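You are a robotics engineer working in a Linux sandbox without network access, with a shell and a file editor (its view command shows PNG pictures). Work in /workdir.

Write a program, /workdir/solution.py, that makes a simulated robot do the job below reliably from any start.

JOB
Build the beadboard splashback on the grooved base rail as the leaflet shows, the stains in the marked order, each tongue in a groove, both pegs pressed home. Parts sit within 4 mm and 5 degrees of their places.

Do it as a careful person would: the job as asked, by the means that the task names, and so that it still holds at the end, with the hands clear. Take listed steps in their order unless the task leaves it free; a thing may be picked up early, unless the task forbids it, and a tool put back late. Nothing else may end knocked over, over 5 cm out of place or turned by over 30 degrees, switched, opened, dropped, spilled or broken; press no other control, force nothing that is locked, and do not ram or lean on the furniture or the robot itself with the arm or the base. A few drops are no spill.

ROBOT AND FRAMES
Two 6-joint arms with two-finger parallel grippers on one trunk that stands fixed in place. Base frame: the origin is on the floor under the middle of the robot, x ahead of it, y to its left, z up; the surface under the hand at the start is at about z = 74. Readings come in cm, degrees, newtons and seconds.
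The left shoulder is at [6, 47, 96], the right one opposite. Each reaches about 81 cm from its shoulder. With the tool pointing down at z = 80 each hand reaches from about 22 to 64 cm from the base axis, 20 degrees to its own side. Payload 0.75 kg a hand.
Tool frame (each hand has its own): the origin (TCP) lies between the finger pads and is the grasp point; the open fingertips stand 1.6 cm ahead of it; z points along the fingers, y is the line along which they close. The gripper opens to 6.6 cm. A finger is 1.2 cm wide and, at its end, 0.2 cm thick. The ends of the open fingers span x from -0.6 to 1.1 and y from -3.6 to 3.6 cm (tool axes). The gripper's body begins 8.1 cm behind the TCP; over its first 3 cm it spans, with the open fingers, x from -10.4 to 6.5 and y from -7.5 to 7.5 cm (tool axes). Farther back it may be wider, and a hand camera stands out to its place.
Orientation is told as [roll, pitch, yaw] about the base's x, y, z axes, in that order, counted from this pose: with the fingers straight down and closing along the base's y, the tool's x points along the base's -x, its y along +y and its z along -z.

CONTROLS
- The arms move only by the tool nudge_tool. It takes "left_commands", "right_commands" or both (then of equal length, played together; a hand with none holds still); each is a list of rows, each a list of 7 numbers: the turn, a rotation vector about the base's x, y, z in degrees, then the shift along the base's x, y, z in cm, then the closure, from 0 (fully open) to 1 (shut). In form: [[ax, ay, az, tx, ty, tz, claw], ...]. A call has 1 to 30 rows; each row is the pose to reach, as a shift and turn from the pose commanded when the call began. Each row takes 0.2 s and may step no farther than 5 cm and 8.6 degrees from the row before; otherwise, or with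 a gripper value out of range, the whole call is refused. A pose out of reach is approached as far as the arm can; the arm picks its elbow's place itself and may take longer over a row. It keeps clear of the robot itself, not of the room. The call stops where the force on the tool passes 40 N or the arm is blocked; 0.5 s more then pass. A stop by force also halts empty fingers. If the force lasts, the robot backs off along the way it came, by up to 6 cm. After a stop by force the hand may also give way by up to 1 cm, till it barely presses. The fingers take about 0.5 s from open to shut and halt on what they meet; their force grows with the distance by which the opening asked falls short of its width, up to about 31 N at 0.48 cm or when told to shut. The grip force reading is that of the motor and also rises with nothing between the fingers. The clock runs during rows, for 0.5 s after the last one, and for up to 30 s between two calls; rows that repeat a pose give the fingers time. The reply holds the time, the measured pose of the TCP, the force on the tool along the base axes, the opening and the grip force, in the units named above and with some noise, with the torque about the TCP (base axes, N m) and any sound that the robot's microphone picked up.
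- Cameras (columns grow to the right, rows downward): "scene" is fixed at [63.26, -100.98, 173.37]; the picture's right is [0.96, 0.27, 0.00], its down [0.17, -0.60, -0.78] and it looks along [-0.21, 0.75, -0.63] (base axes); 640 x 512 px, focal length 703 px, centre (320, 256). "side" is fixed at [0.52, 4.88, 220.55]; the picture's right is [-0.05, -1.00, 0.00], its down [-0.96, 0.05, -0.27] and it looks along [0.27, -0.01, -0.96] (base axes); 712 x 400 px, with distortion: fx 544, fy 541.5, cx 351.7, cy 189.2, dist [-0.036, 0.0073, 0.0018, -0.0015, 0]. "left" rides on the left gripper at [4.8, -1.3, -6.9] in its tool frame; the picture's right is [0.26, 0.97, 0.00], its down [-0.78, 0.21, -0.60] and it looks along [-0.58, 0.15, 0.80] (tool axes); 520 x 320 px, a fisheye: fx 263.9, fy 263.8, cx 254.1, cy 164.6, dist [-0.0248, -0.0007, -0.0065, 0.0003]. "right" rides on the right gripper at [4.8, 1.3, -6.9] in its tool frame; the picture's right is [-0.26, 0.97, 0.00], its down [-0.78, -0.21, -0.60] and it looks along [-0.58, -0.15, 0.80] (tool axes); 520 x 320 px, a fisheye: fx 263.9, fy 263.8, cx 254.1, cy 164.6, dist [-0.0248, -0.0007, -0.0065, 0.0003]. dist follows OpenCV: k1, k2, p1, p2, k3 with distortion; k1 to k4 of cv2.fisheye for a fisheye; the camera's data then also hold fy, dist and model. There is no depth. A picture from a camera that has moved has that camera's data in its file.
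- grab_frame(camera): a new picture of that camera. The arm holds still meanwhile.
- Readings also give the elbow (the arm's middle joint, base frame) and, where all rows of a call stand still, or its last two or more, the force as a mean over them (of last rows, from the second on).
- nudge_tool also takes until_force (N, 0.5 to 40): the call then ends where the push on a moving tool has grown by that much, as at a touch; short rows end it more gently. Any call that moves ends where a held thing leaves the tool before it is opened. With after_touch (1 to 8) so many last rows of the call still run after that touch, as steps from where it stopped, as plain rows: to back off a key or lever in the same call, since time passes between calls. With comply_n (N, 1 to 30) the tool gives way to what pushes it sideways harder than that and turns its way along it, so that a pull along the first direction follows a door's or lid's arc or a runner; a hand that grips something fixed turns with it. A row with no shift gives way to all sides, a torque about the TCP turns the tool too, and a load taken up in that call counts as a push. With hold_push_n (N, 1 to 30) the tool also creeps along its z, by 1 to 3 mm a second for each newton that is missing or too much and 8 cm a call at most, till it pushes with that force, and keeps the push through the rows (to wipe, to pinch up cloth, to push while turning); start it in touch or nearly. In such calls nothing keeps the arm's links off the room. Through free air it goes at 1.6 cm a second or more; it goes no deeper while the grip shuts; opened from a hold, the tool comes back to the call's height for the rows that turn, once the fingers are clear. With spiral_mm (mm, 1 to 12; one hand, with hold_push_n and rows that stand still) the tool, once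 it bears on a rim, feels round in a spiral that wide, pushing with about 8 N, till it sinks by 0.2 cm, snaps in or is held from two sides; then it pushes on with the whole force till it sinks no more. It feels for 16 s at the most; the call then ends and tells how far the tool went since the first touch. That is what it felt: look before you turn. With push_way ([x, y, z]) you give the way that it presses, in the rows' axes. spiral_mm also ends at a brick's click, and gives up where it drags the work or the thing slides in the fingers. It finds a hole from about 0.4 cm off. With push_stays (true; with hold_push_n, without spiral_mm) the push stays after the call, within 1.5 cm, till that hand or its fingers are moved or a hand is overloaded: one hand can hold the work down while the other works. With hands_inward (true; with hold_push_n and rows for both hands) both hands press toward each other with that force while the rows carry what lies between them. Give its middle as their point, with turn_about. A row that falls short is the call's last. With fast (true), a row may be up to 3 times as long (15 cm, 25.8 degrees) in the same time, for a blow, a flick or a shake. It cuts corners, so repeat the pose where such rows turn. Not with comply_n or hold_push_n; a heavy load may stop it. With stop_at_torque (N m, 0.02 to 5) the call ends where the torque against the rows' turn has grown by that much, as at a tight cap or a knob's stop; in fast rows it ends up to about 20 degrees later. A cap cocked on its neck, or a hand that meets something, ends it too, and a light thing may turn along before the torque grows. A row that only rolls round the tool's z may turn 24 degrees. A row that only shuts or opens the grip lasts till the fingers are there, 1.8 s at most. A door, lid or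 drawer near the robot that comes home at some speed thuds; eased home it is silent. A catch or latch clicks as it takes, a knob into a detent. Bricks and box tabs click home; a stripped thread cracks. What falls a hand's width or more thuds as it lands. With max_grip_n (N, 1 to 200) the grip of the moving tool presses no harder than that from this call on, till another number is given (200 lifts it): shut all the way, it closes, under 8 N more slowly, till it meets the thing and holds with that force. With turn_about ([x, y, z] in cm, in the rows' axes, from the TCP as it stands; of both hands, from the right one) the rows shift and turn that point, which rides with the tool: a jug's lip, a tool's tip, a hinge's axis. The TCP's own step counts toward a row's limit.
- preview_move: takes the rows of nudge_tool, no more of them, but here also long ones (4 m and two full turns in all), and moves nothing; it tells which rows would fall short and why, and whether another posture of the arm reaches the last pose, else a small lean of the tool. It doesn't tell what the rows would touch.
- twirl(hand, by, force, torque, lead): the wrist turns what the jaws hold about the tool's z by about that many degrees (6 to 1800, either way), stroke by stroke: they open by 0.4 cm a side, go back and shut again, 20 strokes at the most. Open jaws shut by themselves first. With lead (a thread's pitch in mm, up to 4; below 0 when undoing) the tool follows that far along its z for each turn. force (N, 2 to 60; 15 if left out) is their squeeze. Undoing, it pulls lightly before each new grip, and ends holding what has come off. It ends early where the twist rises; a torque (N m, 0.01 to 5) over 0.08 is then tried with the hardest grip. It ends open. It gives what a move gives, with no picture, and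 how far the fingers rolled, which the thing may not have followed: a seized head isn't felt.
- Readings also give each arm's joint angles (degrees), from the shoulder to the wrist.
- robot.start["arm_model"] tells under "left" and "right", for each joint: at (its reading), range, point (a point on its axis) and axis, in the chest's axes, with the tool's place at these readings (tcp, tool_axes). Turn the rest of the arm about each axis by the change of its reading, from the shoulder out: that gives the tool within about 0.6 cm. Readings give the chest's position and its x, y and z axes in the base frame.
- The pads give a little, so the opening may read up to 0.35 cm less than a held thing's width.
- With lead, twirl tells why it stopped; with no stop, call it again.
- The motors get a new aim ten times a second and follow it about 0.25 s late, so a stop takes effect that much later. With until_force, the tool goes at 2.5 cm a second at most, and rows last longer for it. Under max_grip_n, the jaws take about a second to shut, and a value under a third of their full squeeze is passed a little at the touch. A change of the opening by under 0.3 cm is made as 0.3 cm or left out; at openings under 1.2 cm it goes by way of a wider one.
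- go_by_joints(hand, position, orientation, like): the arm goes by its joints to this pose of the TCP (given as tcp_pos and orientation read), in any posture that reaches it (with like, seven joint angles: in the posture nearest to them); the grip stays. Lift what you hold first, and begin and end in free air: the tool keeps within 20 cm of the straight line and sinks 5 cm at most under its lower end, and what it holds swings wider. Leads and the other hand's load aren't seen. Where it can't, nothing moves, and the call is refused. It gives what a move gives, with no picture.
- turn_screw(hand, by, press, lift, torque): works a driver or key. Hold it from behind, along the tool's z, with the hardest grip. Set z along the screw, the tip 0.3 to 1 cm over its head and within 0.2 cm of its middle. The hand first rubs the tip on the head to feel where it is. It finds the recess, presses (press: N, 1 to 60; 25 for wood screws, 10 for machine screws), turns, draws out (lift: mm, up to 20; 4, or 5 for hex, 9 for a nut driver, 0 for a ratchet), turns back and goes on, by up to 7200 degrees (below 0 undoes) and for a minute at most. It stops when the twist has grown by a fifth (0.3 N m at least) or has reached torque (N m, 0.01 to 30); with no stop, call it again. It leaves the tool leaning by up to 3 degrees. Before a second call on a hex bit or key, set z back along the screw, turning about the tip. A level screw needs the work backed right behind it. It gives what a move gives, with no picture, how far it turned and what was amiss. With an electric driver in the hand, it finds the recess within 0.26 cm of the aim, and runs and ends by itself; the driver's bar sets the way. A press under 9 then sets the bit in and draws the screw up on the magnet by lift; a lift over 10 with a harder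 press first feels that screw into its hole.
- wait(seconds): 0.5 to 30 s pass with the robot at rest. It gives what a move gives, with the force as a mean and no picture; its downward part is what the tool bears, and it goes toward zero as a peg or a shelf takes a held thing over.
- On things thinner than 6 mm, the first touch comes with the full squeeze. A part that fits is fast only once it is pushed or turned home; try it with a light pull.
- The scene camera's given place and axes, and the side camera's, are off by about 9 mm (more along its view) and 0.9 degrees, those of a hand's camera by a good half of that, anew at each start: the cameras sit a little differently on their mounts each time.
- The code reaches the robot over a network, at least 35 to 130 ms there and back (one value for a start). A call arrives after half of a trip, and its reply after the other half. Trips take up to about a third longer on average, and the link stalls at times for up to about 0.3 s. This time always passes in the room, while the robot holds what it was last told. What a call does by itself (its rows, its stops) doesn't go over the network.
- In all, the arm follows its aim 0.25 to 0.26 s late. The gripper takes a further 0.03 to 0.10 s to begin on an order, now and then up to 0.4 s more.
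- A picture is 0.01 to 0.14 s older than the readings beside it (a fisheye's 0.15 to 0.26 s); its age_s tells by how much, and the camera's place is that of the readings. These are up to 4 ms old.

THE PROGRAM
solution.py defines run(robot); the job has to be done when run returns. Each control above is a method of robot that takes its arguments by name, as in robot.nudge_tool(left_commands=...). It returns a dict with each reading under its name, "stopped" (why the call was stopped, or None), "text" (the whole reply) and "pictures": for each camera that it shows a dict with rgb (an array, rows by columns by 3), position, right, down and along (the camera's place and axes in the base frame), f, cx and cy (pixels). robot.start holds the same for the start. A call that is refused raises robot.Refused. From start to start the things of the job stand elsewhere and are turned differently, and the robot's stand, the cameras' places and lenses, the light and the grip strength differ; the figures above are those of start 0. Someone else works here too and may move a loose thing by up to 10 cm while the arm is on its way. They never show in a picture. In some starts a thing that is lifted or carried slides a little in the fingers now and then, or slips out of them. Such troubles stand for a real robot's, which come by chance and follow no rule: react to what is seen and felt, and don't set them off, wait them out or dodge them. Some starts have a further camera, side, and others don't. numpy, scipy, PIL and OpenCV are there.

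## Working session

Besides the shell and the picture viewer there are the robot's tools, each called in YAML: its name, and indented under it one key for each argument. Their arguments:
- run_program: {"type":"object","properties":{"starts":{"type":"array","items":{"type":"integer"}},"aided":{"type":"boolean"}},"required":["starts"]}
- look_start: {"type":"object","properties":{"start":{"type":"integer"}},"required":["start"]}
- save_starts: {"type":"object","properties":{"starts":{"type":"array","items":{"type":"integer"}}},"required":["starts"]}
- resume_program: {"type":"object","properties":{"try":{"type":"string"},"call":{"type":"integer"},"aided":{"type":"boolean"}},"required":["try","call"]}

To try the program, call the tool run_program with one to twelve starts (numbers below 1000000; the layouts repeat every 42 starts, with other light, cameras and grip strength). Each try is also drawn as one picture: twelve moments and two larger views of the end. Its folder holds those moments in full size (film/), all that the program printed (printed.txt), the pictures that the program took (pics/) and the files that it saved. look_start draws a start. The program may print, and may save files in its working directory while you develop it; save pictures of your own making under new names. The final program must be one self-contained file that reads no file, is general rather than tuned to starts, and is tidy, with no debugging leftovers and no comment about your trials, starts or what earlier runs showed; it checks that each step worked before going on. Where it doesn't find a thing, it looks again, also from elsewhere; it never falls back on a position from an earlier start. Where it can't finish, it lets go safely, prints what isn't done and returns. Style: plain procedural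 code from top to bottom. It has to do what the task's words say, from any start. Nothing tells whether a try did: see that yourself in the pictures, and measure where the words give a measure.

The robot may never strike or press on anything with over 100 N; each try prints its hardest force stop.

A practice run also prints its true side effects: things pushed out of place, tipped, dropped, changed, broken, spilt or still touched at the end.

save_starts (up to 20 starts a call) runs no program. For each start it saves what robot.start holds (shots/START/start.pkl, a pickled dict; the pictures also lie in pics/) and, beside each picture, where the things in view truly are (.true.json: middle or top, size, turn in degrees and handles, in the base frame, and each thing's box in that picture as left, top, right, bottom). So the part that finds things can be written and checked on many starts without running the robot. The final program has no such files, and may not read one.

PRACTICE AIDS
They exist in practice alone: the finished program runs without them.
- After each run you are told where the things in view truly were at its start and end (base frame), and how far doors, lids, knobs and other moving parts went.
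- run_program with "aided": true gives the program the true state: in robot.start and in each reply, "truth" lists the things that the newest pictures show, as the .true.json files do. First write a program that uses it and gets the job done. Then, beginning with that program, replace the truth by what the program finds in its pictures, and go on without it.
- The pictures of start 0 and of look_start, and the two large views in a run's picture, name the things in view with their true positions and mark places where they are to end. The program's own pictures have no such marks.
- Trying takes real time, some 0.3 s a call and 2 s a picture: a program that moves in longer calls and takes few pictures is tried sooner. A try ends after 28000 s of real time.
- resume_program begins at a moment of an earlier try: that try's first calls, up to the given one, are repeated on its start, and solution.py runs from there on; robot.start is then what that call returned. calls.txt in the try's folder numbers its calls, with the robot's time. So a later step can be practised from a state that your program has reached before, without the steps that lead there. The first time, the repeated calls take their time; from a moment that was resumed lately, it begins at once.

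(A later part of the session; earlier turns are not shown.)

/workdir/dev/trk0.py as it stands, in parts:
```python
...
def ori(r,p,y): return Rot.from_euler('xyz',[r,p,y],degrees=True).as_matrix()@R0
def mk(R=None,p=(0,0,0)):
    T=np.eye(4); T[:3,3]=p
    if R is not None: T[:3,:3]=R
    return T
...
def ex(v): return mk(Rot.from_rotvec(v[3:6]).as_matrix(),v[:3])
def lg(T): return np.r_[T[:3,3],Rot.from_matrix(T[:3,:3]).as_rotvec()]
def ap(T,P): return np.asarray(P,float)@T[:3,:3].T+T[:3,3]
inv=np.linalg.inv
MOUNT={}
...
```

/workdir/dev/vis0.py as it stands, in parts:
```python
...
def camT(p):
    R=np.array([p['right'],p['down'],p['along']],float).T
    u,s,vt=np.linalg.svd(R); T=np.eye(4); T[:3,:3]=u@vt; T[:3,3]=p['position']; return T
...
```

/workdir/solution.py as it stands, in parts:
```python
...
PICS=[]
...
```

View /workdir/v/m.png

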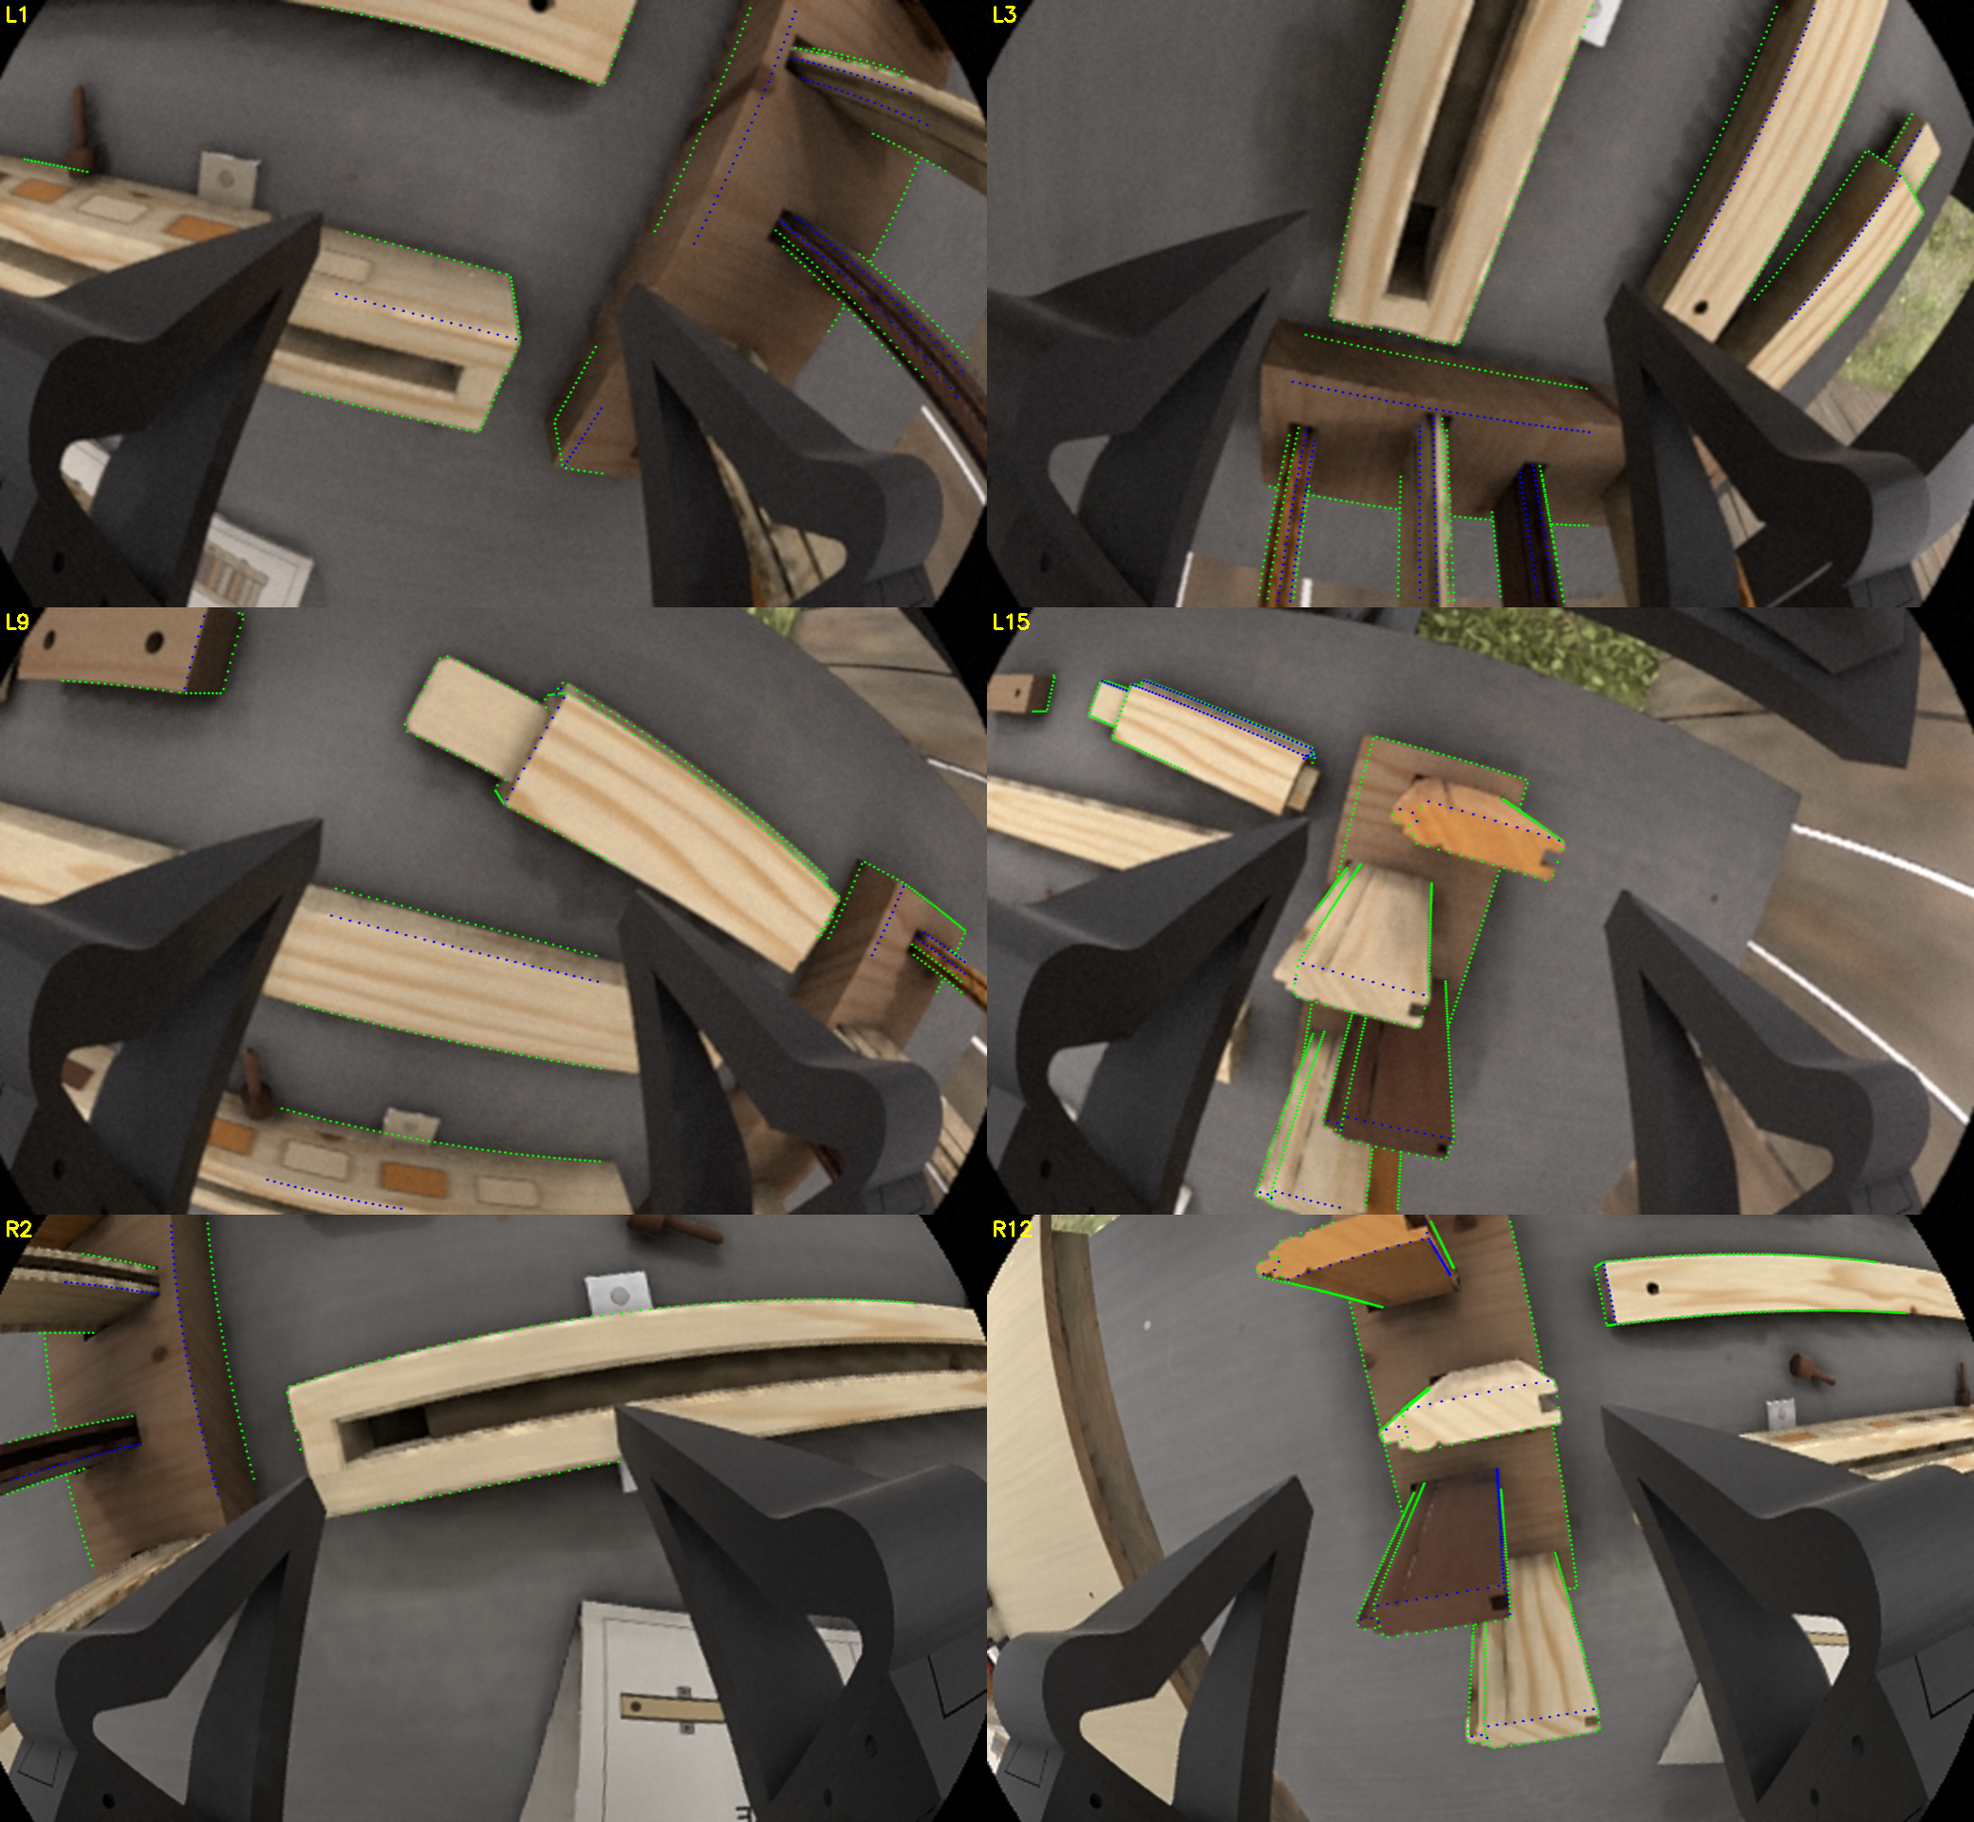

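```bash
cd /workdir/dev; cat > kin0.py <<'EOF'
from trk0 import *
import pickle
def arm(start,h):
    m=start['arm_model'][h]; k=[0,1,3,4,5,6]
    ax=np.array(m['axis'])[k]; ax/=np.linalg.norm(ax,axis=1)[:,None]
    u,_,vt=np.linalg.svd(np.array(m['tool_axes']).T)
    c=np.array([0,0,96.])
    return dict(q0=np.radians(m['at'])[k],ax=ax,pt=np.array(m['point'])[k]+c,T0=mk(u@vt,np.array(m['tcp'])+c),rng=np.radians(m['range'])[k])
def fk(a,q,full=False):
    T=np.eye(4); AX=[];PT=[]
    for i in range(6):
        AX.append(T[:3,:3]@a['ax'][i]); PT.append(ap(T,a['pt'][i]))
        R=Rot.from_rotvec(a['ax'][i]*(q[i]-a['q0'][i])).as_matrix(); T=T@mk(R,a['pt'][i]-R@a['pt'][i])
    T=T@a['T0']
    if full:
        AX=np.array(AX);PT=np.array(PT); return T,np.c_[np.cross(AX,T[:3,3]-PT),AX].T,AX,PT
    return T
def err(A,B): return np.r_[A[:3,3]-B[:3,3],Rot.from_matrix(A[:3,:3]@B[:3,:3].T).as_rotvec()]
def ik(a,T,q):
    q=q.copy()
    for _ in range(8):
        F,J,_,_=fk(a,q,True); q+=np.linalg.solve(J.T@J+1e-6*np.eye(6),J.T@err(T,F))
    return q
def qof(r,h): return np.radians(r[h+'_joint angles'])[[0,1,3,4,5,6]]
def Tof(r,h): return mk(ori(*r[h+'_orientation']),r[h+'_tcp_pos'])
D=np.r_[1,1,1,57.3,57.3,57.3]
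EOF
cat > t2.py <<'EOF'
from kin0 import *
from scipy.optimize import least_squares
np.set_printoptions(precision=2,suppress=True,linewidth=170)
P,L=pickle.load(open('/workdir/runs/005_start0/data.pkl','rb'))
P=[q for q in P if q[0] not in('L18','L20','L21','L22')]
v,Ts=pickle.load(open('ba2.pkl','rb'))
for h in('left','right'):
    a=arm(L[0],h)
    e=np.array([err(fk(a,qof(r,h)),Tof(r,h))*D for r in L]); print('fk err',e.std(0),abs(e).max(0))
    Q=[(q[0],q[3],camT(q[2]),T) for q,T in zip(P,Ts) if q[1]==h and q[0] not in('R14','L4','L12','L10','L5','L6')]
    M=np.array([lg(inv(MOUNT[h])@inv(Tof(r,h))@C)*D for n,r,C,T in Q]); print('mount',M.mean(0),M.std(0))
    qs=[ik(a,Tof(r,h),qof(r,h)) for n,r,C,T in Q]
    def grav(q):
        F,J,AX,PT=fk(a,q,True)
        ms=[(1,(PT[1]+PT[2])/2,0.8),(2,PT[3]*.6+PT[2]*.4,.4),(3,(PT[3]+PT[4])/2,.25),(5,PT[5]+F[:3,2]*2-F[:3,0]*1,.6)]
        return np.array([sum(AX[i]@np.cross(c-PT[i],[0,0,-m*.098]) for j,c,m in ms if j>=i) for i in range(6)])
    G=[grav(q) for q in qs]
    for name,use in (('joint+mount',np.r_[np.ones(12),np.zeros(18)]),('+base',np.r_[np.ones(18),np.zeros(12)]),('+grav',np.r_[np.ones(24),np.zeros(6)]),('+gain',np.r_[np.ones(18),np.zeros(6),np.ones(6)]),('mount+base',np.r_[np.zeros(6),np.ones(12),np.zeros(12)]),('all',np.ones(30))):
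        sg=np.r_[[.04]*6,[.5]*3,[.02]*3,[1]*3,[.02]*3,[.01]*6,[.02]*6]*use
        def res(x):
            x=x*sg; o=[]
            for (n,r,C,T),q,g in zip(Q,qs,G):
                o.append(err(ex(x[12:18])@fk(a,q+x[:6]+x[18:24]*g+x[24:30]*(q-a['q0']))@inv(fk(a,q))@C@ex(x[6:12]),T)*D)
            return np.array(o)
        s=least_squares(lambda x:np.r_[(res(x)/[.05,.05,.05,.15,.15,.15]).ravel(),x],np.zeros(30),loss='soft_l1')
        x=s.x*sg; print(h,name,'rms',np.sqrt((res(s.x)**2).mean(0)),'\n  dq',x[:6]*57.3,'mount',x[6:12]*D,'base',x[12:18]*D,'\n  g',x[18:24]*57.3,'gain',x[24:]*100)
    print(res(s.x))
EOF
python3 t2.py
```

```text
fk err [0.02 0.02 0.03 0.05 0.05 0.05] [0.06 0.06 0.07 0.13 0.14 0.13]
mount [0.1  0.06 0.   0.12 0.01 0.22] [0.03 0.04 0.05 0.05 0.04 0.04]
left joint+mount rms [0.1  0.28 0.14 0.27 0.21 0.08] 
  dq [-1.41  0.99 -0.97  2.01  2.53  0.56] mount [-0.07 -0.08 -0.72  0.25  0.41 -0.09] base [0. 0. 0. 0. 0. 0.] 
  g [0. 0. 0. 0. 0. 0.] gain [0. 0. 0. 0. 0. 0.]
left +base rms [0.05 0.08 0.13 0.18 0.2  0.07] 
  dq [-0.67 -0.4   0.08  1.89  2.63  1.34] mount [ 0.09 -0.53 -0.35  0.1   0.36 -0.24] base [ 0.21 -0.06  0.28 -0.07  0.45 -0.07] 
  g [0. 0. 0. 0. 0. 0.] gain [0. 0. 0. 0. 0. 0.]
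left +grav rms [0.05 0.06 0.08 0.13 0.24 0.08] 
  dq [-0.6  -1.55  0.41  1.7   2.88  1.6 ] mount [ 0.08 -0.56 -0.29  0.13  0.34 -0.26] base [ 0.26 -0.39  0.27 -0.27  0.47 -0.18] 
  g [ 0.    0.15 -0.04  0.48  0.72  0.  ] gain [0. 0. 0. 0. 0. 0.]
left +gain rms [0.04 0.06 0.06 0.13 0.24 0.1 ] 
  dq [-0.61 -0.85  0.19  1.67  2.87  1.61] mount [ 0.07 -0.59 -0.3   0.15  0.33 -0.26] base [ 0.21 -0.43  0.25 -0.29  0.5  -0.13] 
  g [ 0. -0.  0. -0.  0. -0.] gain [-0.18  0.9  -0.27 -1.4  -0.86 -0.13]
left mount+base rms [0.12 0.19 0.11 0.77 0.94 0.32] 
  dq [0. 0. 0. 0. 0. 0.] mount [ 0.08 -0.3  -0.97  2.12  1.34 -1.15] base [-0.92 -0.12  0.62  0.14  1.23  1.12] 
  g [0. 0. 0. 0. 0. 0.] gain [0. 0. 0. 0. 0. 0.]
left all rms [0.04 0.06 0.04 0.13 0.23 0.09] 
  dq [-0.6   1.   -0.75  1.7   2.46  1.54] mount [ 0.07 -0.68 -0.18  0.16  0.32 -0.25] base [ 0.19 -0.37  0.6  -0.24  0.55 -0.1 ] 
  g [-0.   -0.37  0.46  0.15  0.32  0.  ] gain [-0.08  3.42 -0.06 -1.48 -0.97 -0.1 ]
[[ 0.03  0.   -0.02  0.01  0.15  0.09]
 [-0.01 -0.06 -0.1   0.11  0.07  0.  ]
 [ 0.04  0.08  0.05 -0.1   0.8   0.08]
 [ 0.04  0.05 -0.02 -0.1   0.01  0.06]
 [-0.    0.08  0.01 -0.05 -0.08 -0.01]
 [ 0.01 -0.15  0.01  0.42  0.05 -0.17]
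 [-0.01 -0.01  0.02 -0.09 -0.12  0.02]
 [-0.04  0.05  0.01 -0.03  0.03  0.1 ]
 [-0.05 -0.   -0.01  0.01 -0.02 -0.08]
 [ 0.02 -0.03  0.06  0.02 -0.09  0.09]
 [ 0.01  0.06 -0.01 -0.04  0.02 -0.14]
 [ 0.03 -0.01  0.02 -0.07 -0.13  0.01]
 [-0.09 -0.02 -0.01  0.03 -0.06 -0.13]
 [-0.04 -0.05 -0.03  0.07 -0.17  0.03]]
fk err [0.03 0.02 0.02 0.05 0.06 0.04] [0.05 0.05 0.06 0.11 0.14 0.13]
mount [-0.08 -0.06 -0.04  0.08 -0.09 -0.12] [0.07 0.05 0.05 0.08 0.06 0.07]
right joint+mount rms [0.05 0.09 0.09 0.18 0.19 0.12] 
  dq [-0.69  0.15 -0.43  1.61  0.55 -2.61] mount [ 0.36  0.01 -0.64 -0.4   0.23 -0.43] base [0. 0. 0. 0. 0. 0.] 
  g [0. 0. 0. 0. 0. 0.] gain [0. 0. 0. 0. 0. 0.]
right +base rms [0.04 0.04 0.07 0.18 0.18 0.13] 
  dq [-0.29 -0.44 -0.02  1.48  0.6  -2.17] mount [ 0.36 -0.11 -0.54 -0.48  0.3  -0.5 ] base [-0.03  0.05  0.08  0.05  0.26 -0.1 ] 
  g [0. 0. 0. 0. 0. 0.] gain [0. 0. 0. 0. 0. 0.]
right +grav rms [0.04 0.04 0.05 0.14 0.13 0.14] 
  dq [-0.33 -0.89  0.26  1.37  0.77 -2.1 ] mount [ 0.36 -0.13 -0.49 -0.44  0.3  -0.46] base [ 0.03  0.29  0.12  0.19  0.21 -0.01] 
  g [-0.    0.07 -0.1   0.62  0.82  0.  ] gain [0. 0. 0. 0. 0. 0.]
right +gain rms [0.04 0.04 0.05 0.12 0.09 0.15] 
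  dq [-0.42 -0.53  0.02  1.37  0.71 -2.09] mount [ 0.37 -0.19 -0.45 -0.38  0.34 -0.47] base [0.13 0.32 0.12 0.22 0.12 0.08] 
  g [-0.  0. -0. -0.  0.  0.] gain [-0.02  0.35 -0.35 -1.8  -1.13 -0.11]
right mount+base rms [0.08 0.07 0.07 0.52 0.45 0.36] 
  dq [0. 0. 0. 0. 0. 0.] mount [ 0.21 -0.08 -0.66  0.33  1.6  -1.69] base [-0.24  0.98  0.64  0.48  0.42 -0.46] 
  g [0. 0. 0. 0. 0. 0.] gain [0. 0. 0. 0. 0. 0.]
right all rms [0.04 0.04 0.05 0.11 0.09 0.15] 
  dq [-0.42 -0.61  0.06  1.37  0.73 -2.09] mount [ 0.37 -0.19 -0.44 -0.38  0.34 -0.46] base [0.13 0.33 0.13 0.23 0.12 0.08] 
  g [ 0.    0.02 -0.02  0.07  0.2   0.  ] gain [-0.03  0.25 -0.34 -1.74 -1.02 -0.11]
[[ 0.09  0.03  0.05  0.08  0.07 -0.3 ]
 [-0.06  0.06 -0.12 -0.19 -0.17 -0.04]
 [ 0.03 -0.02  0.04  0.22  0.1  -0.06]
 [-0.04  0.01  0.02 -0.01  0.02 -0.08]
 [ 0.02 -0.01 -0.03  0.06 -0.07 -0.07]
 [ 0.02  0.   -0.02  0.02  0.11  0.15]
 [ 0.05  0.04  0.02 -0.09  0.04  0.23]
 [-0.02  0.01  0.02 -0.05  0.01  0.22]
 [-0.   -0.1  -0.01  0.09 -0.21  0.23]
 [-0.09 -0.08 -0.1   0.25 -0.02 -0.05]
 [ 0.   -0.03 -0.   -0.02  0.06 -0.03]
 [ 0.   -0.01 -0.01 -0.02 -0.05  0.01]
 [ 0.01  0.02  0.02  0.01 -0.04 -0.02]
 [-0.02  0.02  0.01 -0.07  0.03 -0.1 ]]
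```

```bash
cd /workdir; cat > dev/lib1.py <<'EOF'
import numpy as np, cv2, pickle, time
from scipy.spatial.transform import Rotation as Rot
R0=np.diag([-1.,1,-1])
def ori(r,p,y): return Rot.from_euler('xyz',[r,p,y],degrees=True).as_matrix()@R0
def mk(R=None,p=(0,0,0)):
    T=np.eye(4); T[:3,3]=p
    if R is not None: T[:3,:3]=R
    return T
def Tof(r,h): return mk(ori(*r[h+'_orientation']),r[h+'_tcp_pos'])
S={'cmd':{},'claw':{'left':0,'right':0}}
LOG=[];PICS=[]
def upd(r,tag=''):
    S['r']=r
    d={k:v for k,v in r.items() if k not in('pictures',)}; d['cmd']=dict(S['cmd']); d['tag']=tag; d['wall']=time.time(); LOG.append(d)
    return r
def init(robot):
    for h in('left','right'): S['cmd'][h]=Tof(robot.start,h)
    upd(robot.start)
def line(A,B,step=3,astep=7):
    d=B[:3,3]-A[:3,3]; rv=Rot.from_matrix(B[:3,:3]@A[:3,:3].T).as_rotvec()
    n=int(max(1,np.ceil(np.linalg.norm(d)/step),np.ceil(np.degrees(np.linalg.norm(rv))/astep)))
    return [mk(Rot.from_rotvec(rv*(i+1)/n).as_matrix()@A[:3,:3],A[:3,3]+d*(i+1)/n) for i in range(n)]
def send(robot,h,Ts,claw=None,tag='',**kw):
    C=S['cmd'][h]
    if claw is not None: S['claw'][h]=claw
    rows=[[float(x) for x in np.r_[Rot.from_matrix(T[:3,:3]@C[:3,:3].T).as_rotvec(degrees=True),T[:3,3]-C[:3,3],S['claw'][h]]] for T in Ts]
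    r=robot.nudge_tool(**{h+'_commands':rows},**kw); S['cmd'][h]=Ts[-1]
    return upd(r,tag)
def go(robot,h,p,o,tag='',step=3,**kw): return send(robot,h,line(S['cmd'][h],mk(ori(*o),p),step),tag=tag,**kw)
def snap(robot,c,name):
    r=robot.grab_frame(camera=c); p=r['pictures'][c]
    PICS.append((name,c,p,{k:v for k,v in S['r'].items() if k!='pictures'},{k:v for k,v in r.items() if k!='pictures'}))
    return p
def save(): pickle.dump((PICS,LOG),open('data.pkl','wb'))
EOF
cat dev/lib1.py > solution.py; cat >> solution.py <<'EOF'
def run(robot):
    init(robot); t0=time.time()
    upd(robot.wait(seconds=2),'wait')
    rng=np.random.default_rng(0)
    for h,s in(('left',1),('right',-1)):
        go(robot,h,[42,15*s,100],(0,0,0),'big')
        upd(robot.wait(seconds=2),'wait')
        for c in (0.3,0.6,0.82,1.0,0):
            send(robot,h,[S['cmd'][h]]*3,claw=c,tag='claw'); snap(robot,h,f'{h}{c}')
        for i in range(10):
            go(robot,h,np.array([42,20*s,102])+rng.uniform(-7,7,3),rng.uniform(-20,20,3)*[1,1,3],'big',step=3 if i<5 else 1)
            if i%3==0: upd(robot.wait(seconds=2),'wait')
        go(robot,h,[46,18*s,98],(0,0,90),'big')
        for ax in range(3):
            for d in [.1]*6+[-.1]*10:
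                T=S['cmd'][h].copy(); T[ax,3]+=d; send(robot,h,[T],tag=f'small{ax}')
        for i in range(4):
            go(robot,h,np.array([42,20*s,102])+rng.uniform(-5,5,3),rng.uniform(-20,20,3)*[1,1,3],'big')
            C=S['cmd'][h]; Ts=[]
            for k in range(16):
                a=(1-k/16)*(-1)**(k//2)
                Ts.append(mk(Rot.from_rotvec(np.array([2,2,2])*a,degrees=True).as_matrix()@C[:3,:3],C[:3,3]+a*np.array([.6,.6,.6])))
            send(robot,h,Ts+[C],tag='dither')
        go(robot,h,[30,30*s,104],(0,0,0),'big')
        snap(robot,'scene',h+'scene')
    print('wall',time.time()-t0,S['r']['t'],len(LOG))
    save()
EOF
```

```text
(no output)
```

run_program:
  starts: [1,2,3]
  aided: true

```text
start 1: the program ran to its end; ended at 241 s after 171 calls; force stops 0; side effects: none; picture: runs/006_start1/film.png
truly, at the start (base frame, cm): bare pine board middle [51.6, 38.1, 82.5], turned -90.0 degrees; honey pine board middle [34.8, -30.5, 82.5], turned -90.0 degrees; bare pine board middle [57.2, -30.5, 82.5], turned -90.0 degrees; honey pine board middle [34.8, 40.5, 82.5], turned -90.0 degrees; walnut pine board middle [46.0, 40.5, 82.5], turned -90.0 degrees; walnut pine board middle [51.6, -32.9, 82.5], turned -90.0 degrees; honey pine board middle [40.4, -32.9, 82.5], turned -90.0 degrees; bare pine board middle [40.4, 38.1, 82.5], turned -90.0 degrees; honey pine board middle [57.2, 40.5, 82.5], turned -90.0 degrees; bare pine board middle [46.0, -30.5, 82.5], turned -90.0 degrees; tongued post middle [39.2, 7.1, 75.3], turned -177.0 degrees; grooved post middle [33.7, -13.1, 75.3], turned -14.0 degrees; cap rail middle [47.5, 1.6, 75.1], turned -87.0 degrees; locking peg middle [59.0, 0.4, 74.8], turned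 84.0 degrees; locking peg middle [36.3, 25.4, 74.8], turned -135.0 degrees
truly, at the end (base frame, cm): bare pine board middle [51.6, 38.1, 82.5], turned -90.0 degrees; honey pine board middle [34.8, -30.5, 82.5], turned -90.0 degrees; bare pine board middle [57.2, -30.5, 82.5], turned -90.0 degrees; honey pine board middle [34.8, 40.5, 82.5], turned -90.0 degrees; walnut pine board middle [46.0, 40.5, 82.5], turned -90.0 degrees; walnut pine board middle [51.6, -32.9, 82.5], turned -90.0 degrees; honey pine board middle [40.4, -32.9, 82.5], turned -90.0 degrees; bare pine board middle [40.4, 38.1, 82.5], turned -90.0 degrees; honey pine board middle [57.2, 40.5, 82.5], turned -90.0 degrees; bare pine board middle [46.0, -30.5, 82.5], turned -90.0 degrees; tongued post middle [39.2, 7.1, 75.3], turned -177.0 degrees; grooved post middle [33.7, -13.1, 75.3], turned -14.0 degrees; cap rail middle [47.5, 1.6, 75.1], turned -87.0 degrees; locking peg middle [59.0, 0.4, 74.8], turned 84.0 degrees; locking peg middle [36.3, 25.4, 74.8], turned -135.0 degrees
wall 212.8887004852295 240.8 160

start 2: the program ran to its end; ended at 234 s after 171 calls; force stops 0; side effects: none; picture: runs/006_start2/film.png
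truly, at the start (base frame, cm): bare pine board middle [56.6, 23.1, 82.5], turned -90.0 degrees; honey pine board middle [39.8, -45.5, 82.5], turned -90.0 degrees; bare pine board middle [62.2, -45.5, 82.5], turned -90.0 degrees; honey pine board middle [39.8, 25.5, 82.5], turned -90.0 degrees; walnut pine board middle [51.0, 25.5, 82.5], turned -90.0 degrees; walnut pine board middle [56.6, -47.9, 82.5], turned -90.0 degrees; honey pine board middle [45.4, -47.9, 82.5], turned -90.0 degrees; bare pine board middle [45.4, 23.1, 82.5], turned -90.0 degrees; honey pine board middle [62.2, 25.5, 82.5], turned -90.0 degrees; bare pine board middle [51.0, -45.5, 82.5], turned -90.0 degrees; tongued post middle [37.7, 8.5, 75.3], turned 167.0 degrees; grooved post middle [42.8, -29.7, 75.3], turned -1.0 degrees; cap rail middle [49.5, -8.5, 75.1], turned -92.0 degrees; locking peg middle [64.2, -15.7, 74.8], turned -143.0 degrees; locking peg middle [55.6, -16.2, 74.8], turned -18.0 degrees
truly, at the end (base frame, cm): bare pine board middle [56.6, 23.1, 82.5], turned -90.0 degrees; honey pine board middle [39.8, -45.5, 82.5], turned -90.0 degrees; bare pine board middle [62.2, -45.5, 82.5], turned -90.0 degrees; honey pine board middle [39.8, 25.5, 82.5], turned -90.0 degrees; walnut pine board middle [51.0, 25.5, 82.5], turned -90.0 degrees; walnut pine board middle [56.6, -47.9, 82.5], turned -90.0 degrees; honey pine board middle [45.4, -47.9, 82.5], turned -90.0 degrees; bare pine board middle [45.4, 23.1, 82.5], turned -90.0 degrees; honey pine board middle [62.2, 25.5, 82.5], turned -90.0 degrees; bare pine board middle [51.0, -45.5, 82.5], turned -90.0 degrees; tongued post middle [37.7, 8.5, 75.3], turned 167.0 degrees; grooved post middle [42.8, -29.7, 75.3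], turned -1.0 degrees; cap rail middle [49.5, -8.5, 75.1], turned -92.0 degrees; locking peg middle [64.2, -15.7, 74.8], turned -143.0 degrees; locking peg middle [55.6, -16.2, 74.8], turned -18.0 degrees
wall 216.4082486629486 233.7 160

start 3: the program ran to its end; ended at 238 s after 171 calls; force stops 0; side effects: none; picture: runs/006_start3/film.png
truly, at the start (base frame, cm): bare pine board middle [46.6, 33.1, 82.5], turned -90.0 degrees; honey pine board middle [29.8, -35.5, 82.5], turned -90.0 degrees; bare pine board middle [52.2, -35.5, 82.5], turned -90.0 degrees; honey pine board middle [29.8, 35.5, 82.5], turned -90.0 degrees; walnut pine board middle [41.0, 35.5, 82.5], turned -90.0 degrees; walnut pine board middle [46.6, -37.9, 82.5], turned -90.0 degrees; honey pine board middle [35.4, -37.9, 82.5], turned -90.0 degrees; bare pine board middle [35.4, 33.1, 82.5], turned -90.0 degrees; honey pine board middle [52.2, 35.5, 82.5], turned -90.0 degrees; bare pine board middle [41.0, -35.5, 82.5], turned -90.0 degrees; tongued post middle [28.9, 17.2, 75.3], turned 169.0 degrees; grooved post middle [28.5, -18.0, 75.3], turned 6.0 degrees; cap rail middle [36.9, 0.2, 75.1], turned -88.0 degrees; locking peg middle [43.7, -3.7, 74.8], turned 0.0 degrees; locking peg middle [56.9, 4.5, 74.8], turned -141.0 degrees
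truly, at the end (base frame, cm): bare pine board middle [46.6, 33.1, 82.5], turned -90.0 degrees; honey pine board middle [29.8, -35.5, 82.5], turned -90.0 degrees; bare pine board middle [52.2, -35.5, 82.5], turned -90.0 degrees; honey pine board middle [29.8, 35.5, 82.5], turned -90.0 degrees; walnut pine board middle [41.0, 35.5, 82.5], turned -90.0 degrees; walnut pine board middle [46.6, -37.9, 82.5], turned -90.0 degrees; honey pine board middle [35.4, -37.9, 82.5], turned -90.0 degrees; bare pine board middle [35.4, 33.1, 82.5], turned -90.0 degrees; honey pine board middle [52.2, 35.5, 82.5], turned -90.0 degrees; bare pine board middle [41.0, -35.5, 82.5], turned -90.0 degrees; tongued post middle [28.9, 17.2, 75.3], turned 169.0 degrees; grooved post middle [28.5, -18.0, 75.3], turned 6.0 degrees; cap rail middle [36.9, 0.2, 75.1], turned -88.0 degrees; locking peg middle [43.7, -3.7, 74.8], turned 0.0 degrees; locking peg middle [56.9, 4.5, 74.8], turned -141.0 degrees
wall 216.63940048217773 237.5 160
```

```bash
cd /workdir; ls runs; cat runs/00[678]*/printed.txt
```

```text
004_start2
005_start0
006_start1
006_start2
006_start3
wall 212.8887004852295 240.8 160
wall 216.4082486629486 233.7 160
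wall 216.63940048217773 237.5 160
```

```bash
cd /workdir/dev; cat > t3.py <<'EOF'
from kin0 import *
np.set_printoptions(precision=2,suppress=True,linewidth=190)
P,L=pickle.load(open('/workdir/runs/006_start1/data.pkl','rb'))
h='left'; a=arm(L[0],h); pc=None; pq=None
for r in L[:82]:
    qc=ik(a,r['cmd'][h],qof(r,h)); q=ik(a,Tof(r,h),qof(r,h)); F,J,_,_=fk(a,q,True)
    tau=J[:3].T@np.array(r[h+'_contact_force'])/100+J[3:].T@np.array(r[h+'_moment'])
    if pc is not None: print(f"{r['tag']:7s}{r['t']:6.1f} dcmd",(qc-pc)*57.3,'dq',(q-pq)*57.3,'e',(qc-q)*57.3,'tau',tau)
    pc=qc;pq=q
EOF
python3 t3.py | sed 's/  */ /g' | awk 'NR<=38 || NR>=67'
```

```text
wait 2.6 dcmd [0. 0. 0. 0. 0. 0.] dq [-0.06 0. -0.02 0.14 0.01 -0.07] e [ 0.06 -0. 0.02 -0.14 -0.01 0.07] tau [ 0.05 0.14 0.54 -0.03 0.27 0.02]
big 4.0 dcmd [ -9.19 13.74 -19.41 0.09 4.46 -9. ] dq [ -8.98 13.13 -17.87 -0.07 3.97 -8.66] e [-0.16 0.61 -1.52 0.02 0.48 -0.26] tau [0.46 0.88 3.31 0.2 2.31 0.07]
wait 6.6 dcmd [ 0. 0. 0. -0. -0. 0.] dq [ 0.02 0.08 -0.17 -0.07 0.01 -0.07] e [-0.18 0.53 -1.34 0.09 0.47 -0.18] tau [-0.14 0.4 2.65 -0.08 2. 0.1 ]
claw 8.0 dcmd [-0. 0. -0. 0. 0. -0.] dq [-0.04 0.06 -0.11 0.07 -0.01 -0.04] e [-0.15 0.47 -1.23 0.02 0.48 -0.15] tau [0.19 0.01 1.26 0.11 1.15 0.04]
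claw 9.5 dcmd [ 0. 0. -0. -0. 0. 0.] dq [-0.02 0.02 -0.03 0.01 -0.13 -0.02] e [-0.13 0.45 -1.2 0.01 0.61 -0.13] tau [0.04 0.16 1.25 0.01 1.05 0.07]
claw 11.0 dcmd [-0. -0. 0. 0. -0. -0.] dq [-0.01 -0.02 0.05 0.36 -0.08 -0.02] e [-0.12 0.47 -1.26 -0.35 0.69 -0.11] tau [-0.01 0.39 1.21 -0.03 0.9 0.11]
claw 12.6 dcmd [-0. 0. -0. 0. 0. -0.] dq [-0.02 0.12 -0.13 -0.02 0.29 -0.02] e [-0.09 0.36 -1.13 -0.33 0.4 -0.08] tau [0.11 0.87 3.24 0.1 2.22 0.06]
claw 15.5 dcmd [ 0. -0. 0. -0. -0. 0.] dq [-0.04 -0.04 0.16 0.01 -0.26 -0.04] e [-0.06 0.4 -1.29 -0.34 0.66 -0.05] tau [ 0.08 -0.51 -0.52 -0.02 -0.21 -0.03]
big 18.1 dcmd [ -8.94 -9.8 26.79 17.61 -33.79 34.71] dq [ -8.46 -8.63 25.28 16.17 -33.01 35.3 ] e [-0.54 -0.77 0.23 1.1 -0.12 -0.64] tau [-0.61 -0.14 -2.69 -0.08 -1.78 -0.18]
wait 20.7 dcmd [ 0. 0. 0. 0. -0. 0.] dq [-0.04 -0.12 0.25 0.15 -0.22 -0.03] e [-0.49 -0.66 -0.03 0.95 0.1 -0.61] tau [-0.31 0.21 -2.35 0.02 -1.62 -0.13]
big 25.0 dcmd [ 8.77 4.78 -21.28 -38.17 39.41 -97. ] dq [ 7.44 5.61 -22.66 -35.85 40.54 -98.19] e [ 0.83 -1.48 1.36 -1.37 -1.03 0.58] tau [ 0.49 -0.19 -1.88 -0.02 -1.51 0.07]
big 27.8 dcmd [ -9.26 36.48 -71.33 43.71 30.02 72.46] dq [ -7.49 28.53 -57.03 36.54 25.77 60.93] e [ -0.94 6.47 -12.94 5.8 3.23 12.12] tau [ 0.5 -0.29 0.26 0.12 0.8 -0.07]
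big 29.6 dcmd [ 1.38 -44.55 96.22 -6.97 -59.81 -5.76] dq [ 0.87 -37.21 82.78 -5.64 -53.38 0.84] e [-0.42 -0.87 0.5 4.48 -3.2 5.52] tau [-0.88 -0.27 -2.75 -0.13 -1.82 -0.09]
wait 32.2 dcmd [ 0. -0. 0. -0. 0. 0.] dq [ 0.05 -0.13 0.34 -0.07 -0.15 0.04] e [-0.47 -0.74 0.16 4.54 -3.05 5.48] tau [-0.69 0.1 -2.5 -0.07 -1.75 -0.05]
big 33.9 dcmd [ 5.54 40.8 -94.27 -22.8 80.24 5.52] dq [ 4.54 25.05 -61.48 -17.14 57.89 4.86] e [ 0.52 15.01 -32.63 -1.12 19.29 6.14] tau [-0.33 1.15 2.66 0. 2.3 0.05]
big 37.1 dcmd [ 0.75 -24.91 65.71 -1.58 -57.11 -33.98] dq [ 0.75 -12.6 44.45 -1.24 -46.79 -35.33] e [ 0.52 2.7 -11.38 -1.46 8.97 7.49] tau [-0.09 -0.05 -3.06 -0.05 -2.28 0.11]
big 40.5 dcmd [-11.67 -14.58 0.81 14.25 12.27 -9.67] dq [-12.45 -16.17 2.76 14.43 12.64 -11.83] e [ 1.3 4.29 -13.33 -1.63 8.6 9.65] tau [ 0.07 1.32 0.92 -0.08 -0.14 0.08]
wait 43.1 dcmd [ 0. 0. -0. 0. 0. 0.] dq [-0.07 -0.09 -0.16 0.1 0.06 -0.06] e [ 1.38 4.37 -13.17 -1.74 8.54 9.71] tau [ 0.35 1.28 0.81 0.09 -0.2 0.13]
big 45.9 dcmd [ 16.99 15.89 -8.24 -23.25 -1.65 52.24] dq [ 18.37 14.5 -6.58 -24.68 -3.36 56.04] e [ -0. 5.77 -14.84 -0.31 10.25 5.91] tau [-0.89 0.57 2.9 0.09 1.94 -0.1 ]
big 48.9 dcmd [-11.31 -14.27 11.55 22.5 12.1 -76.77] dq [-12.7 -11.39 7.64 24.12 15.26 -79.99] e [ 1.39 2.89 -10.93 -1.93 7.09 9.13] tau [ 0.23 0.94 -0.44 0.07 -0.99 0.09]
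big 51.9 dcmd [ 14.16 -2.37 11.97 -16.63 -38.64 14.45] dq [ 14.26 -2.43 10.86 -15.73 -38.88 14.04] e [ 1.29 2.95 -9.82 -2.83 7.32 9.54] tau [-0.02 -0.67 -2.39 -0.18 -1.31 -0.06]
wait 54.5 dcmd [ 0. 0. 0. -0. -0. -0.] dq [ 0.03 0. 0.05 -0.1 -0.08 -0.02] e [ 1.26 2.94 -9.87 -2.74 7.4 9.56] tau [-0.07 -0.57 -1.44 -0.17 -0.72 -0.07]
big 59.3 dcmd [-12.1 15.51 -18.96 11.33 14.94 128.11] dq [ -9.66 14.91 -17.24 5.56 14.88 130.4 ] e [ -1.18 3.54 -11.59 3.03 7.46 7.28] tau [ 0.49 1.03 3.04 0.16 1.82 -0.14]
small0 60.1 dcmd [-0.07 0.19 -0.31 0. 0.12 -0.07] dq [ 0. 0.13 -0.23 0. 0.11 0.2 ] e [ -1.25 3.59 -11.67 3.03 7.48 7.01] tau [ 0.53 1.08 3.1 0.18 1.85 -0.12]
small0 60.9 dcmd [-0.07 0.19 -0.31 0. 0.12 -0.07] dq [ 0.03 0.31 -0.3 -0.04 0.13 0.04] e [ -1.35 3.47 -11.68 3.07 7.47 6.91] tau [ 0.43 0.94 3.08 0.15 1.93 -0.08]
small0 61.8 dcmd [-0.07 0.19 -0.32 0. 0.12 -0.07] dq [-0.12 -0.09 0.04 0.04 -0.09 -0.03] e [ -1.3 3.75 -12.04 3.03 7.69 6.87] tau [ 0.35 1.1 3.24 0.16 1.96 -0.02]
small0 62.5 dcmd [-0.07 0.19 -0.32 0. 0.13 -0.07] dq [ 0.01 0.26 -0.49 0. 0.24 0. ] e [ -1.38 3.69 -11.87 3.02 7.58 6.8 ] tau [ 0.69 0.89 3.04 0.3 1.91 -0. ]
small0 63.4 dcmd [-0.07 0.19 -0.32 0. 0.13 -0.07] dq [-0.11 0.09 -0.27 0. 0.17 -0.02] e [ -1.33 3.79 -11.92 3.02 7.53 6.75] tau [0.39 0.52 3.01 0.19 2.08 0.03]
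small0 64.2 dcmd [-0.07 0.19 -0.32 0. 0.13 -0.07] dq [-0.03 0.24 -0.41 0. 0.17 -0.04] e [ -1.37 3.74 -11.83 3.02 7.49 6.72] tau [-0.26 0.69 2.9 -0.15 1.91 -0.01]
small0 65.0 dcmd [ 0.07 -0.19 0.32 -0. -0.13 0.07] dq [ 0.02 0.01 -0.02 -0.05 -0.08 0.03] e [ -1.32 3.54 -11.49 3.07 7.44 6.77] tau [ 0.15 -0.21 0.84 -0. 0.88 -0.01]
small0 65.8 dcmd [ 0.07 -0.19 0.32 -0. -0.13 0.07] dq [-0.03 -0.04 0.04 0.04 -0.14 -0.03] e [ -1.22 3.38 -11.22 3.03 7.46 6.87] tau [-0.16 -0.45 -0.87 -0.18 -0.41 -0.01]
small0 66.6 dcmd [ 0.07 -0.19 0.32 -0. -0.13 0.07] dq [-0.01 0.04 0.14 0.05 -0.1 -0.01] e [ -1.15 3.15 -11.04 2.98 7.43 6.94] tau [ 0.02 -0.9 -2.08 -0.08 -1.14 -0.01]
small0 67.4 dcmd [ 0.07 -0.19 0.32 -0. -0.12 0.07] dq [-0.01 0.02 0.14 -0.04 -0.03 0. ] e [ -1.07 2.94 -10.87 3.02 7.33 7. ] tau [ 0.52 -0.67 -2.24 0.07 -1.41 -0.07]
small0 68.2 dcmd [ 0.07 -0.19 0.31 -0. -0.12 0.07] dq [-0.01 -0.01 0.31 0.05 -0.21 0. ] e [ -1. 2.76 -10.87 2.98 7.42 7.07] tau [ 0.16 -0.32 -2.22 -0.16 -1.54 -0.12]
small0 69.0 dcmd [ 0.07 -0.19 0.31 -0. -0.12 0.07] dq [ 0.03 -0.04 0.45 0.01 -0.18 0.25] e [ -0.96 2.61 -11.01 2.97 7.48 6.89] tau [ 0.35 -0.63 -2.86 -0.05 -1.91 -0.08]
small0 69.8 dcmd [ 0.07 -0.19 0.31 -0. -0.12 0.07] dq [-0.04 -0.04 0.17 0.05 -0.04 -0.04] e [ -0.86 2.46 -10.87 2.92 7.39 7. ] tau [ 0.21 -0.35 -3.03 -0.09 -2.17 -0.11]
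small0 70.6 dcmd [ 0.07 -0.19 0.31 -0. -0.12 0.07] dq [ 0.02 0.01 0.25 -0.04 -0.12 0.04] e [ -0.81 2.27 -10.81 2.96 7.39 7.02] tau [ 0.07 -0.47 -3.07 -0.18 -2.14 -0.08]
small0 71.4 dcmd [ 0.07 -0.19 0.31 -0. -0.12 0.07] dq [-0. -0.18 0.38 -0. -0.2 0.11] e [ -0.74 2.26 -10.89 2.96 7.47 6.98] tau [ 0.12 -0. -2.97 -0.13 -2.29 -0.1 ]
small2 94.9 dcmd [ 0. 0.01 0.17 0. -0.18 -0. ] dq [ 0.01 0. 0.01 -0.01 -0.24 0.01] e [ -0.76 3.46 -10.89 2.87 7.55 6.74] tau [ 0.16 -1.18 -1.14 -0.04 -0.25 -0.07]
small2 95.7 dcmd [ 0. 0.01 0.17 0. -0.18 -0. ] dq [-0. 0.01 0.03 -0. -0.03 0. ] e [ -0.76 3.47 -10.75 2.87 7.4 6.74] tau [-0.5 -1.21 -0.82 -0.27 -0.01 -0.05]
small2 96.5 dcmd [ 0. 0.01 0.17 0. -0.18 -0. ] dq [ 0. 0.04 -0.02 -0. -0.02 0. ] e [ -0.76 3.44 -10.56 2.87 7.23 6.74] tau [-0.55 -1.11 -0.85 -0.36 -0.07 -0.07]
small2 97.3 dcmd [ 0. 0.01 0.17 0. -0.18 -0. ] dq [-0.03 0. 0.29 0.05 -0.21 -0.12] e [ -0.73 3.46 -10.68 2.83 7.26 6.86] tau [-0.13 -1.33 -1.39 -0.15 -0.37 -0.07]
small2 98.1 dcmd [ 0. 0.02 0.17 0. -0.18 -0. ] dq [ 0.03 0.02 0.04 -0.05 -0.15 0.05] e [ -0.76 3.45 -10.56 2.88 7.23 6.82] tau [-0.36 -1.47 -1.21 -0.23 -0.16 -0.06]
big 100.8 dcmd [ 7.72 -7.36 11.6 -8.75 -4.58 -60.14] dq [ 6.95 -6.77 12.21 -6.73 -6.49 -59.27] e [ 0.01 2.86 -11.16 0.86 9.13 5.95] tau [-0.03 -0.22 -2.82 -0.08 -1.89 0.14]
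dither 104.9 dcmd [0. 0. 0. 0. 0. 0.] dq [ 0.42 -0.66 0.69 -0.05 0. -0.35] e [ -0.41 3.52 -11.85 0.91 9.13 6.3 ] tau [-0.4 1.08 1.69 -0.02 0.67 0.01]
big 106.7 dcmd [-13.47 -21.73 25.63 16.7 -18.34 13.66] dq [-13.36 -20.83 22.82 16.2 -16.72 11.9 ] e [-0.52 2.62 -9.04 1.42 7.51 8.06] tau [-0.06 -0.21 -2.31 -0.07 -1.29 -0.12]
dither 110.7 dcmd [-0. -0. 0. 0. 0. -0.] dq [-0.26 -0.34 0.13 0.14 -0.29 0.71] e [-0.26 2.95 -9.17 1.28 7.81 7.35] tau [ 0.05 -0.53 -1.62 0.08 -0.72 0.02]
big 111.9 dcmd [ -0.77 10.81 -17.83 -3.07 18.9 8.93] dq [ -0.2 9.56 -15.57 -3.61 18.21 8.26] e [ -0.83 4.2 -11.43 1.82 8.5 8.03] tau [ 0.09 0.37 2.49 0.01 1.5 -0.06]
dither 115.9 dcmd [ 0. 0. 0. 0. -0. -0.] dq [-0.42 0.79 -1.17 0.05 0.48 0.39] e [ -0.41 3.41 -10.26 1.76 8.02 7.64] tau [ 0.34 0.1 -0.68 0.1 -0.58 -0.02]
big 117.3 dcmd [ 3.55 18.37 -32.91 -3.74 17.83 -20.93] dq [ 2.83 14.51 -25.58 -2.43 13.98 -21.02] e [ 0.31 7.28 -17.59 0.45 11.87 7.73] tau [-0.1 1.18 2.91 0.06 1.79 0.07]
dither 121.3 dcmd [ 0. 0. -0. -0. 0. 0.] dq [ 0.32 0.92 -1.43 -0.3 0.45 -0.37] e [ -0. 6.35 -16.16 0.76 11.42 8.1 ] tau [ 0.12 -1.07 -2.4 0.04 -1.37 0.1 ]
big 123.3 dcmd [ 1.69 -40.28 54.7 -1.16 -14.74 -32.81] dq [ 0.11 -37.68 47.24 0.56 -10.18 -33.89] e [ 1.58 3.75 -8.7 -0.96 6.86 9.18] tau [-0.35 -0.27 -2.15 -0.22 -1.34 0.08]
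big 124.8 dcmd [-0. 0. -0. -0. 0. -0.] dq [ 0.05 -0.11 0.16 0.05 0.04 -0.06] e [ 1.53 3.86 -8.85 -1.01 6.82 9.24] tau [-0.51 -0.14 -1.82 -0.33 -1.16 0.09]
```

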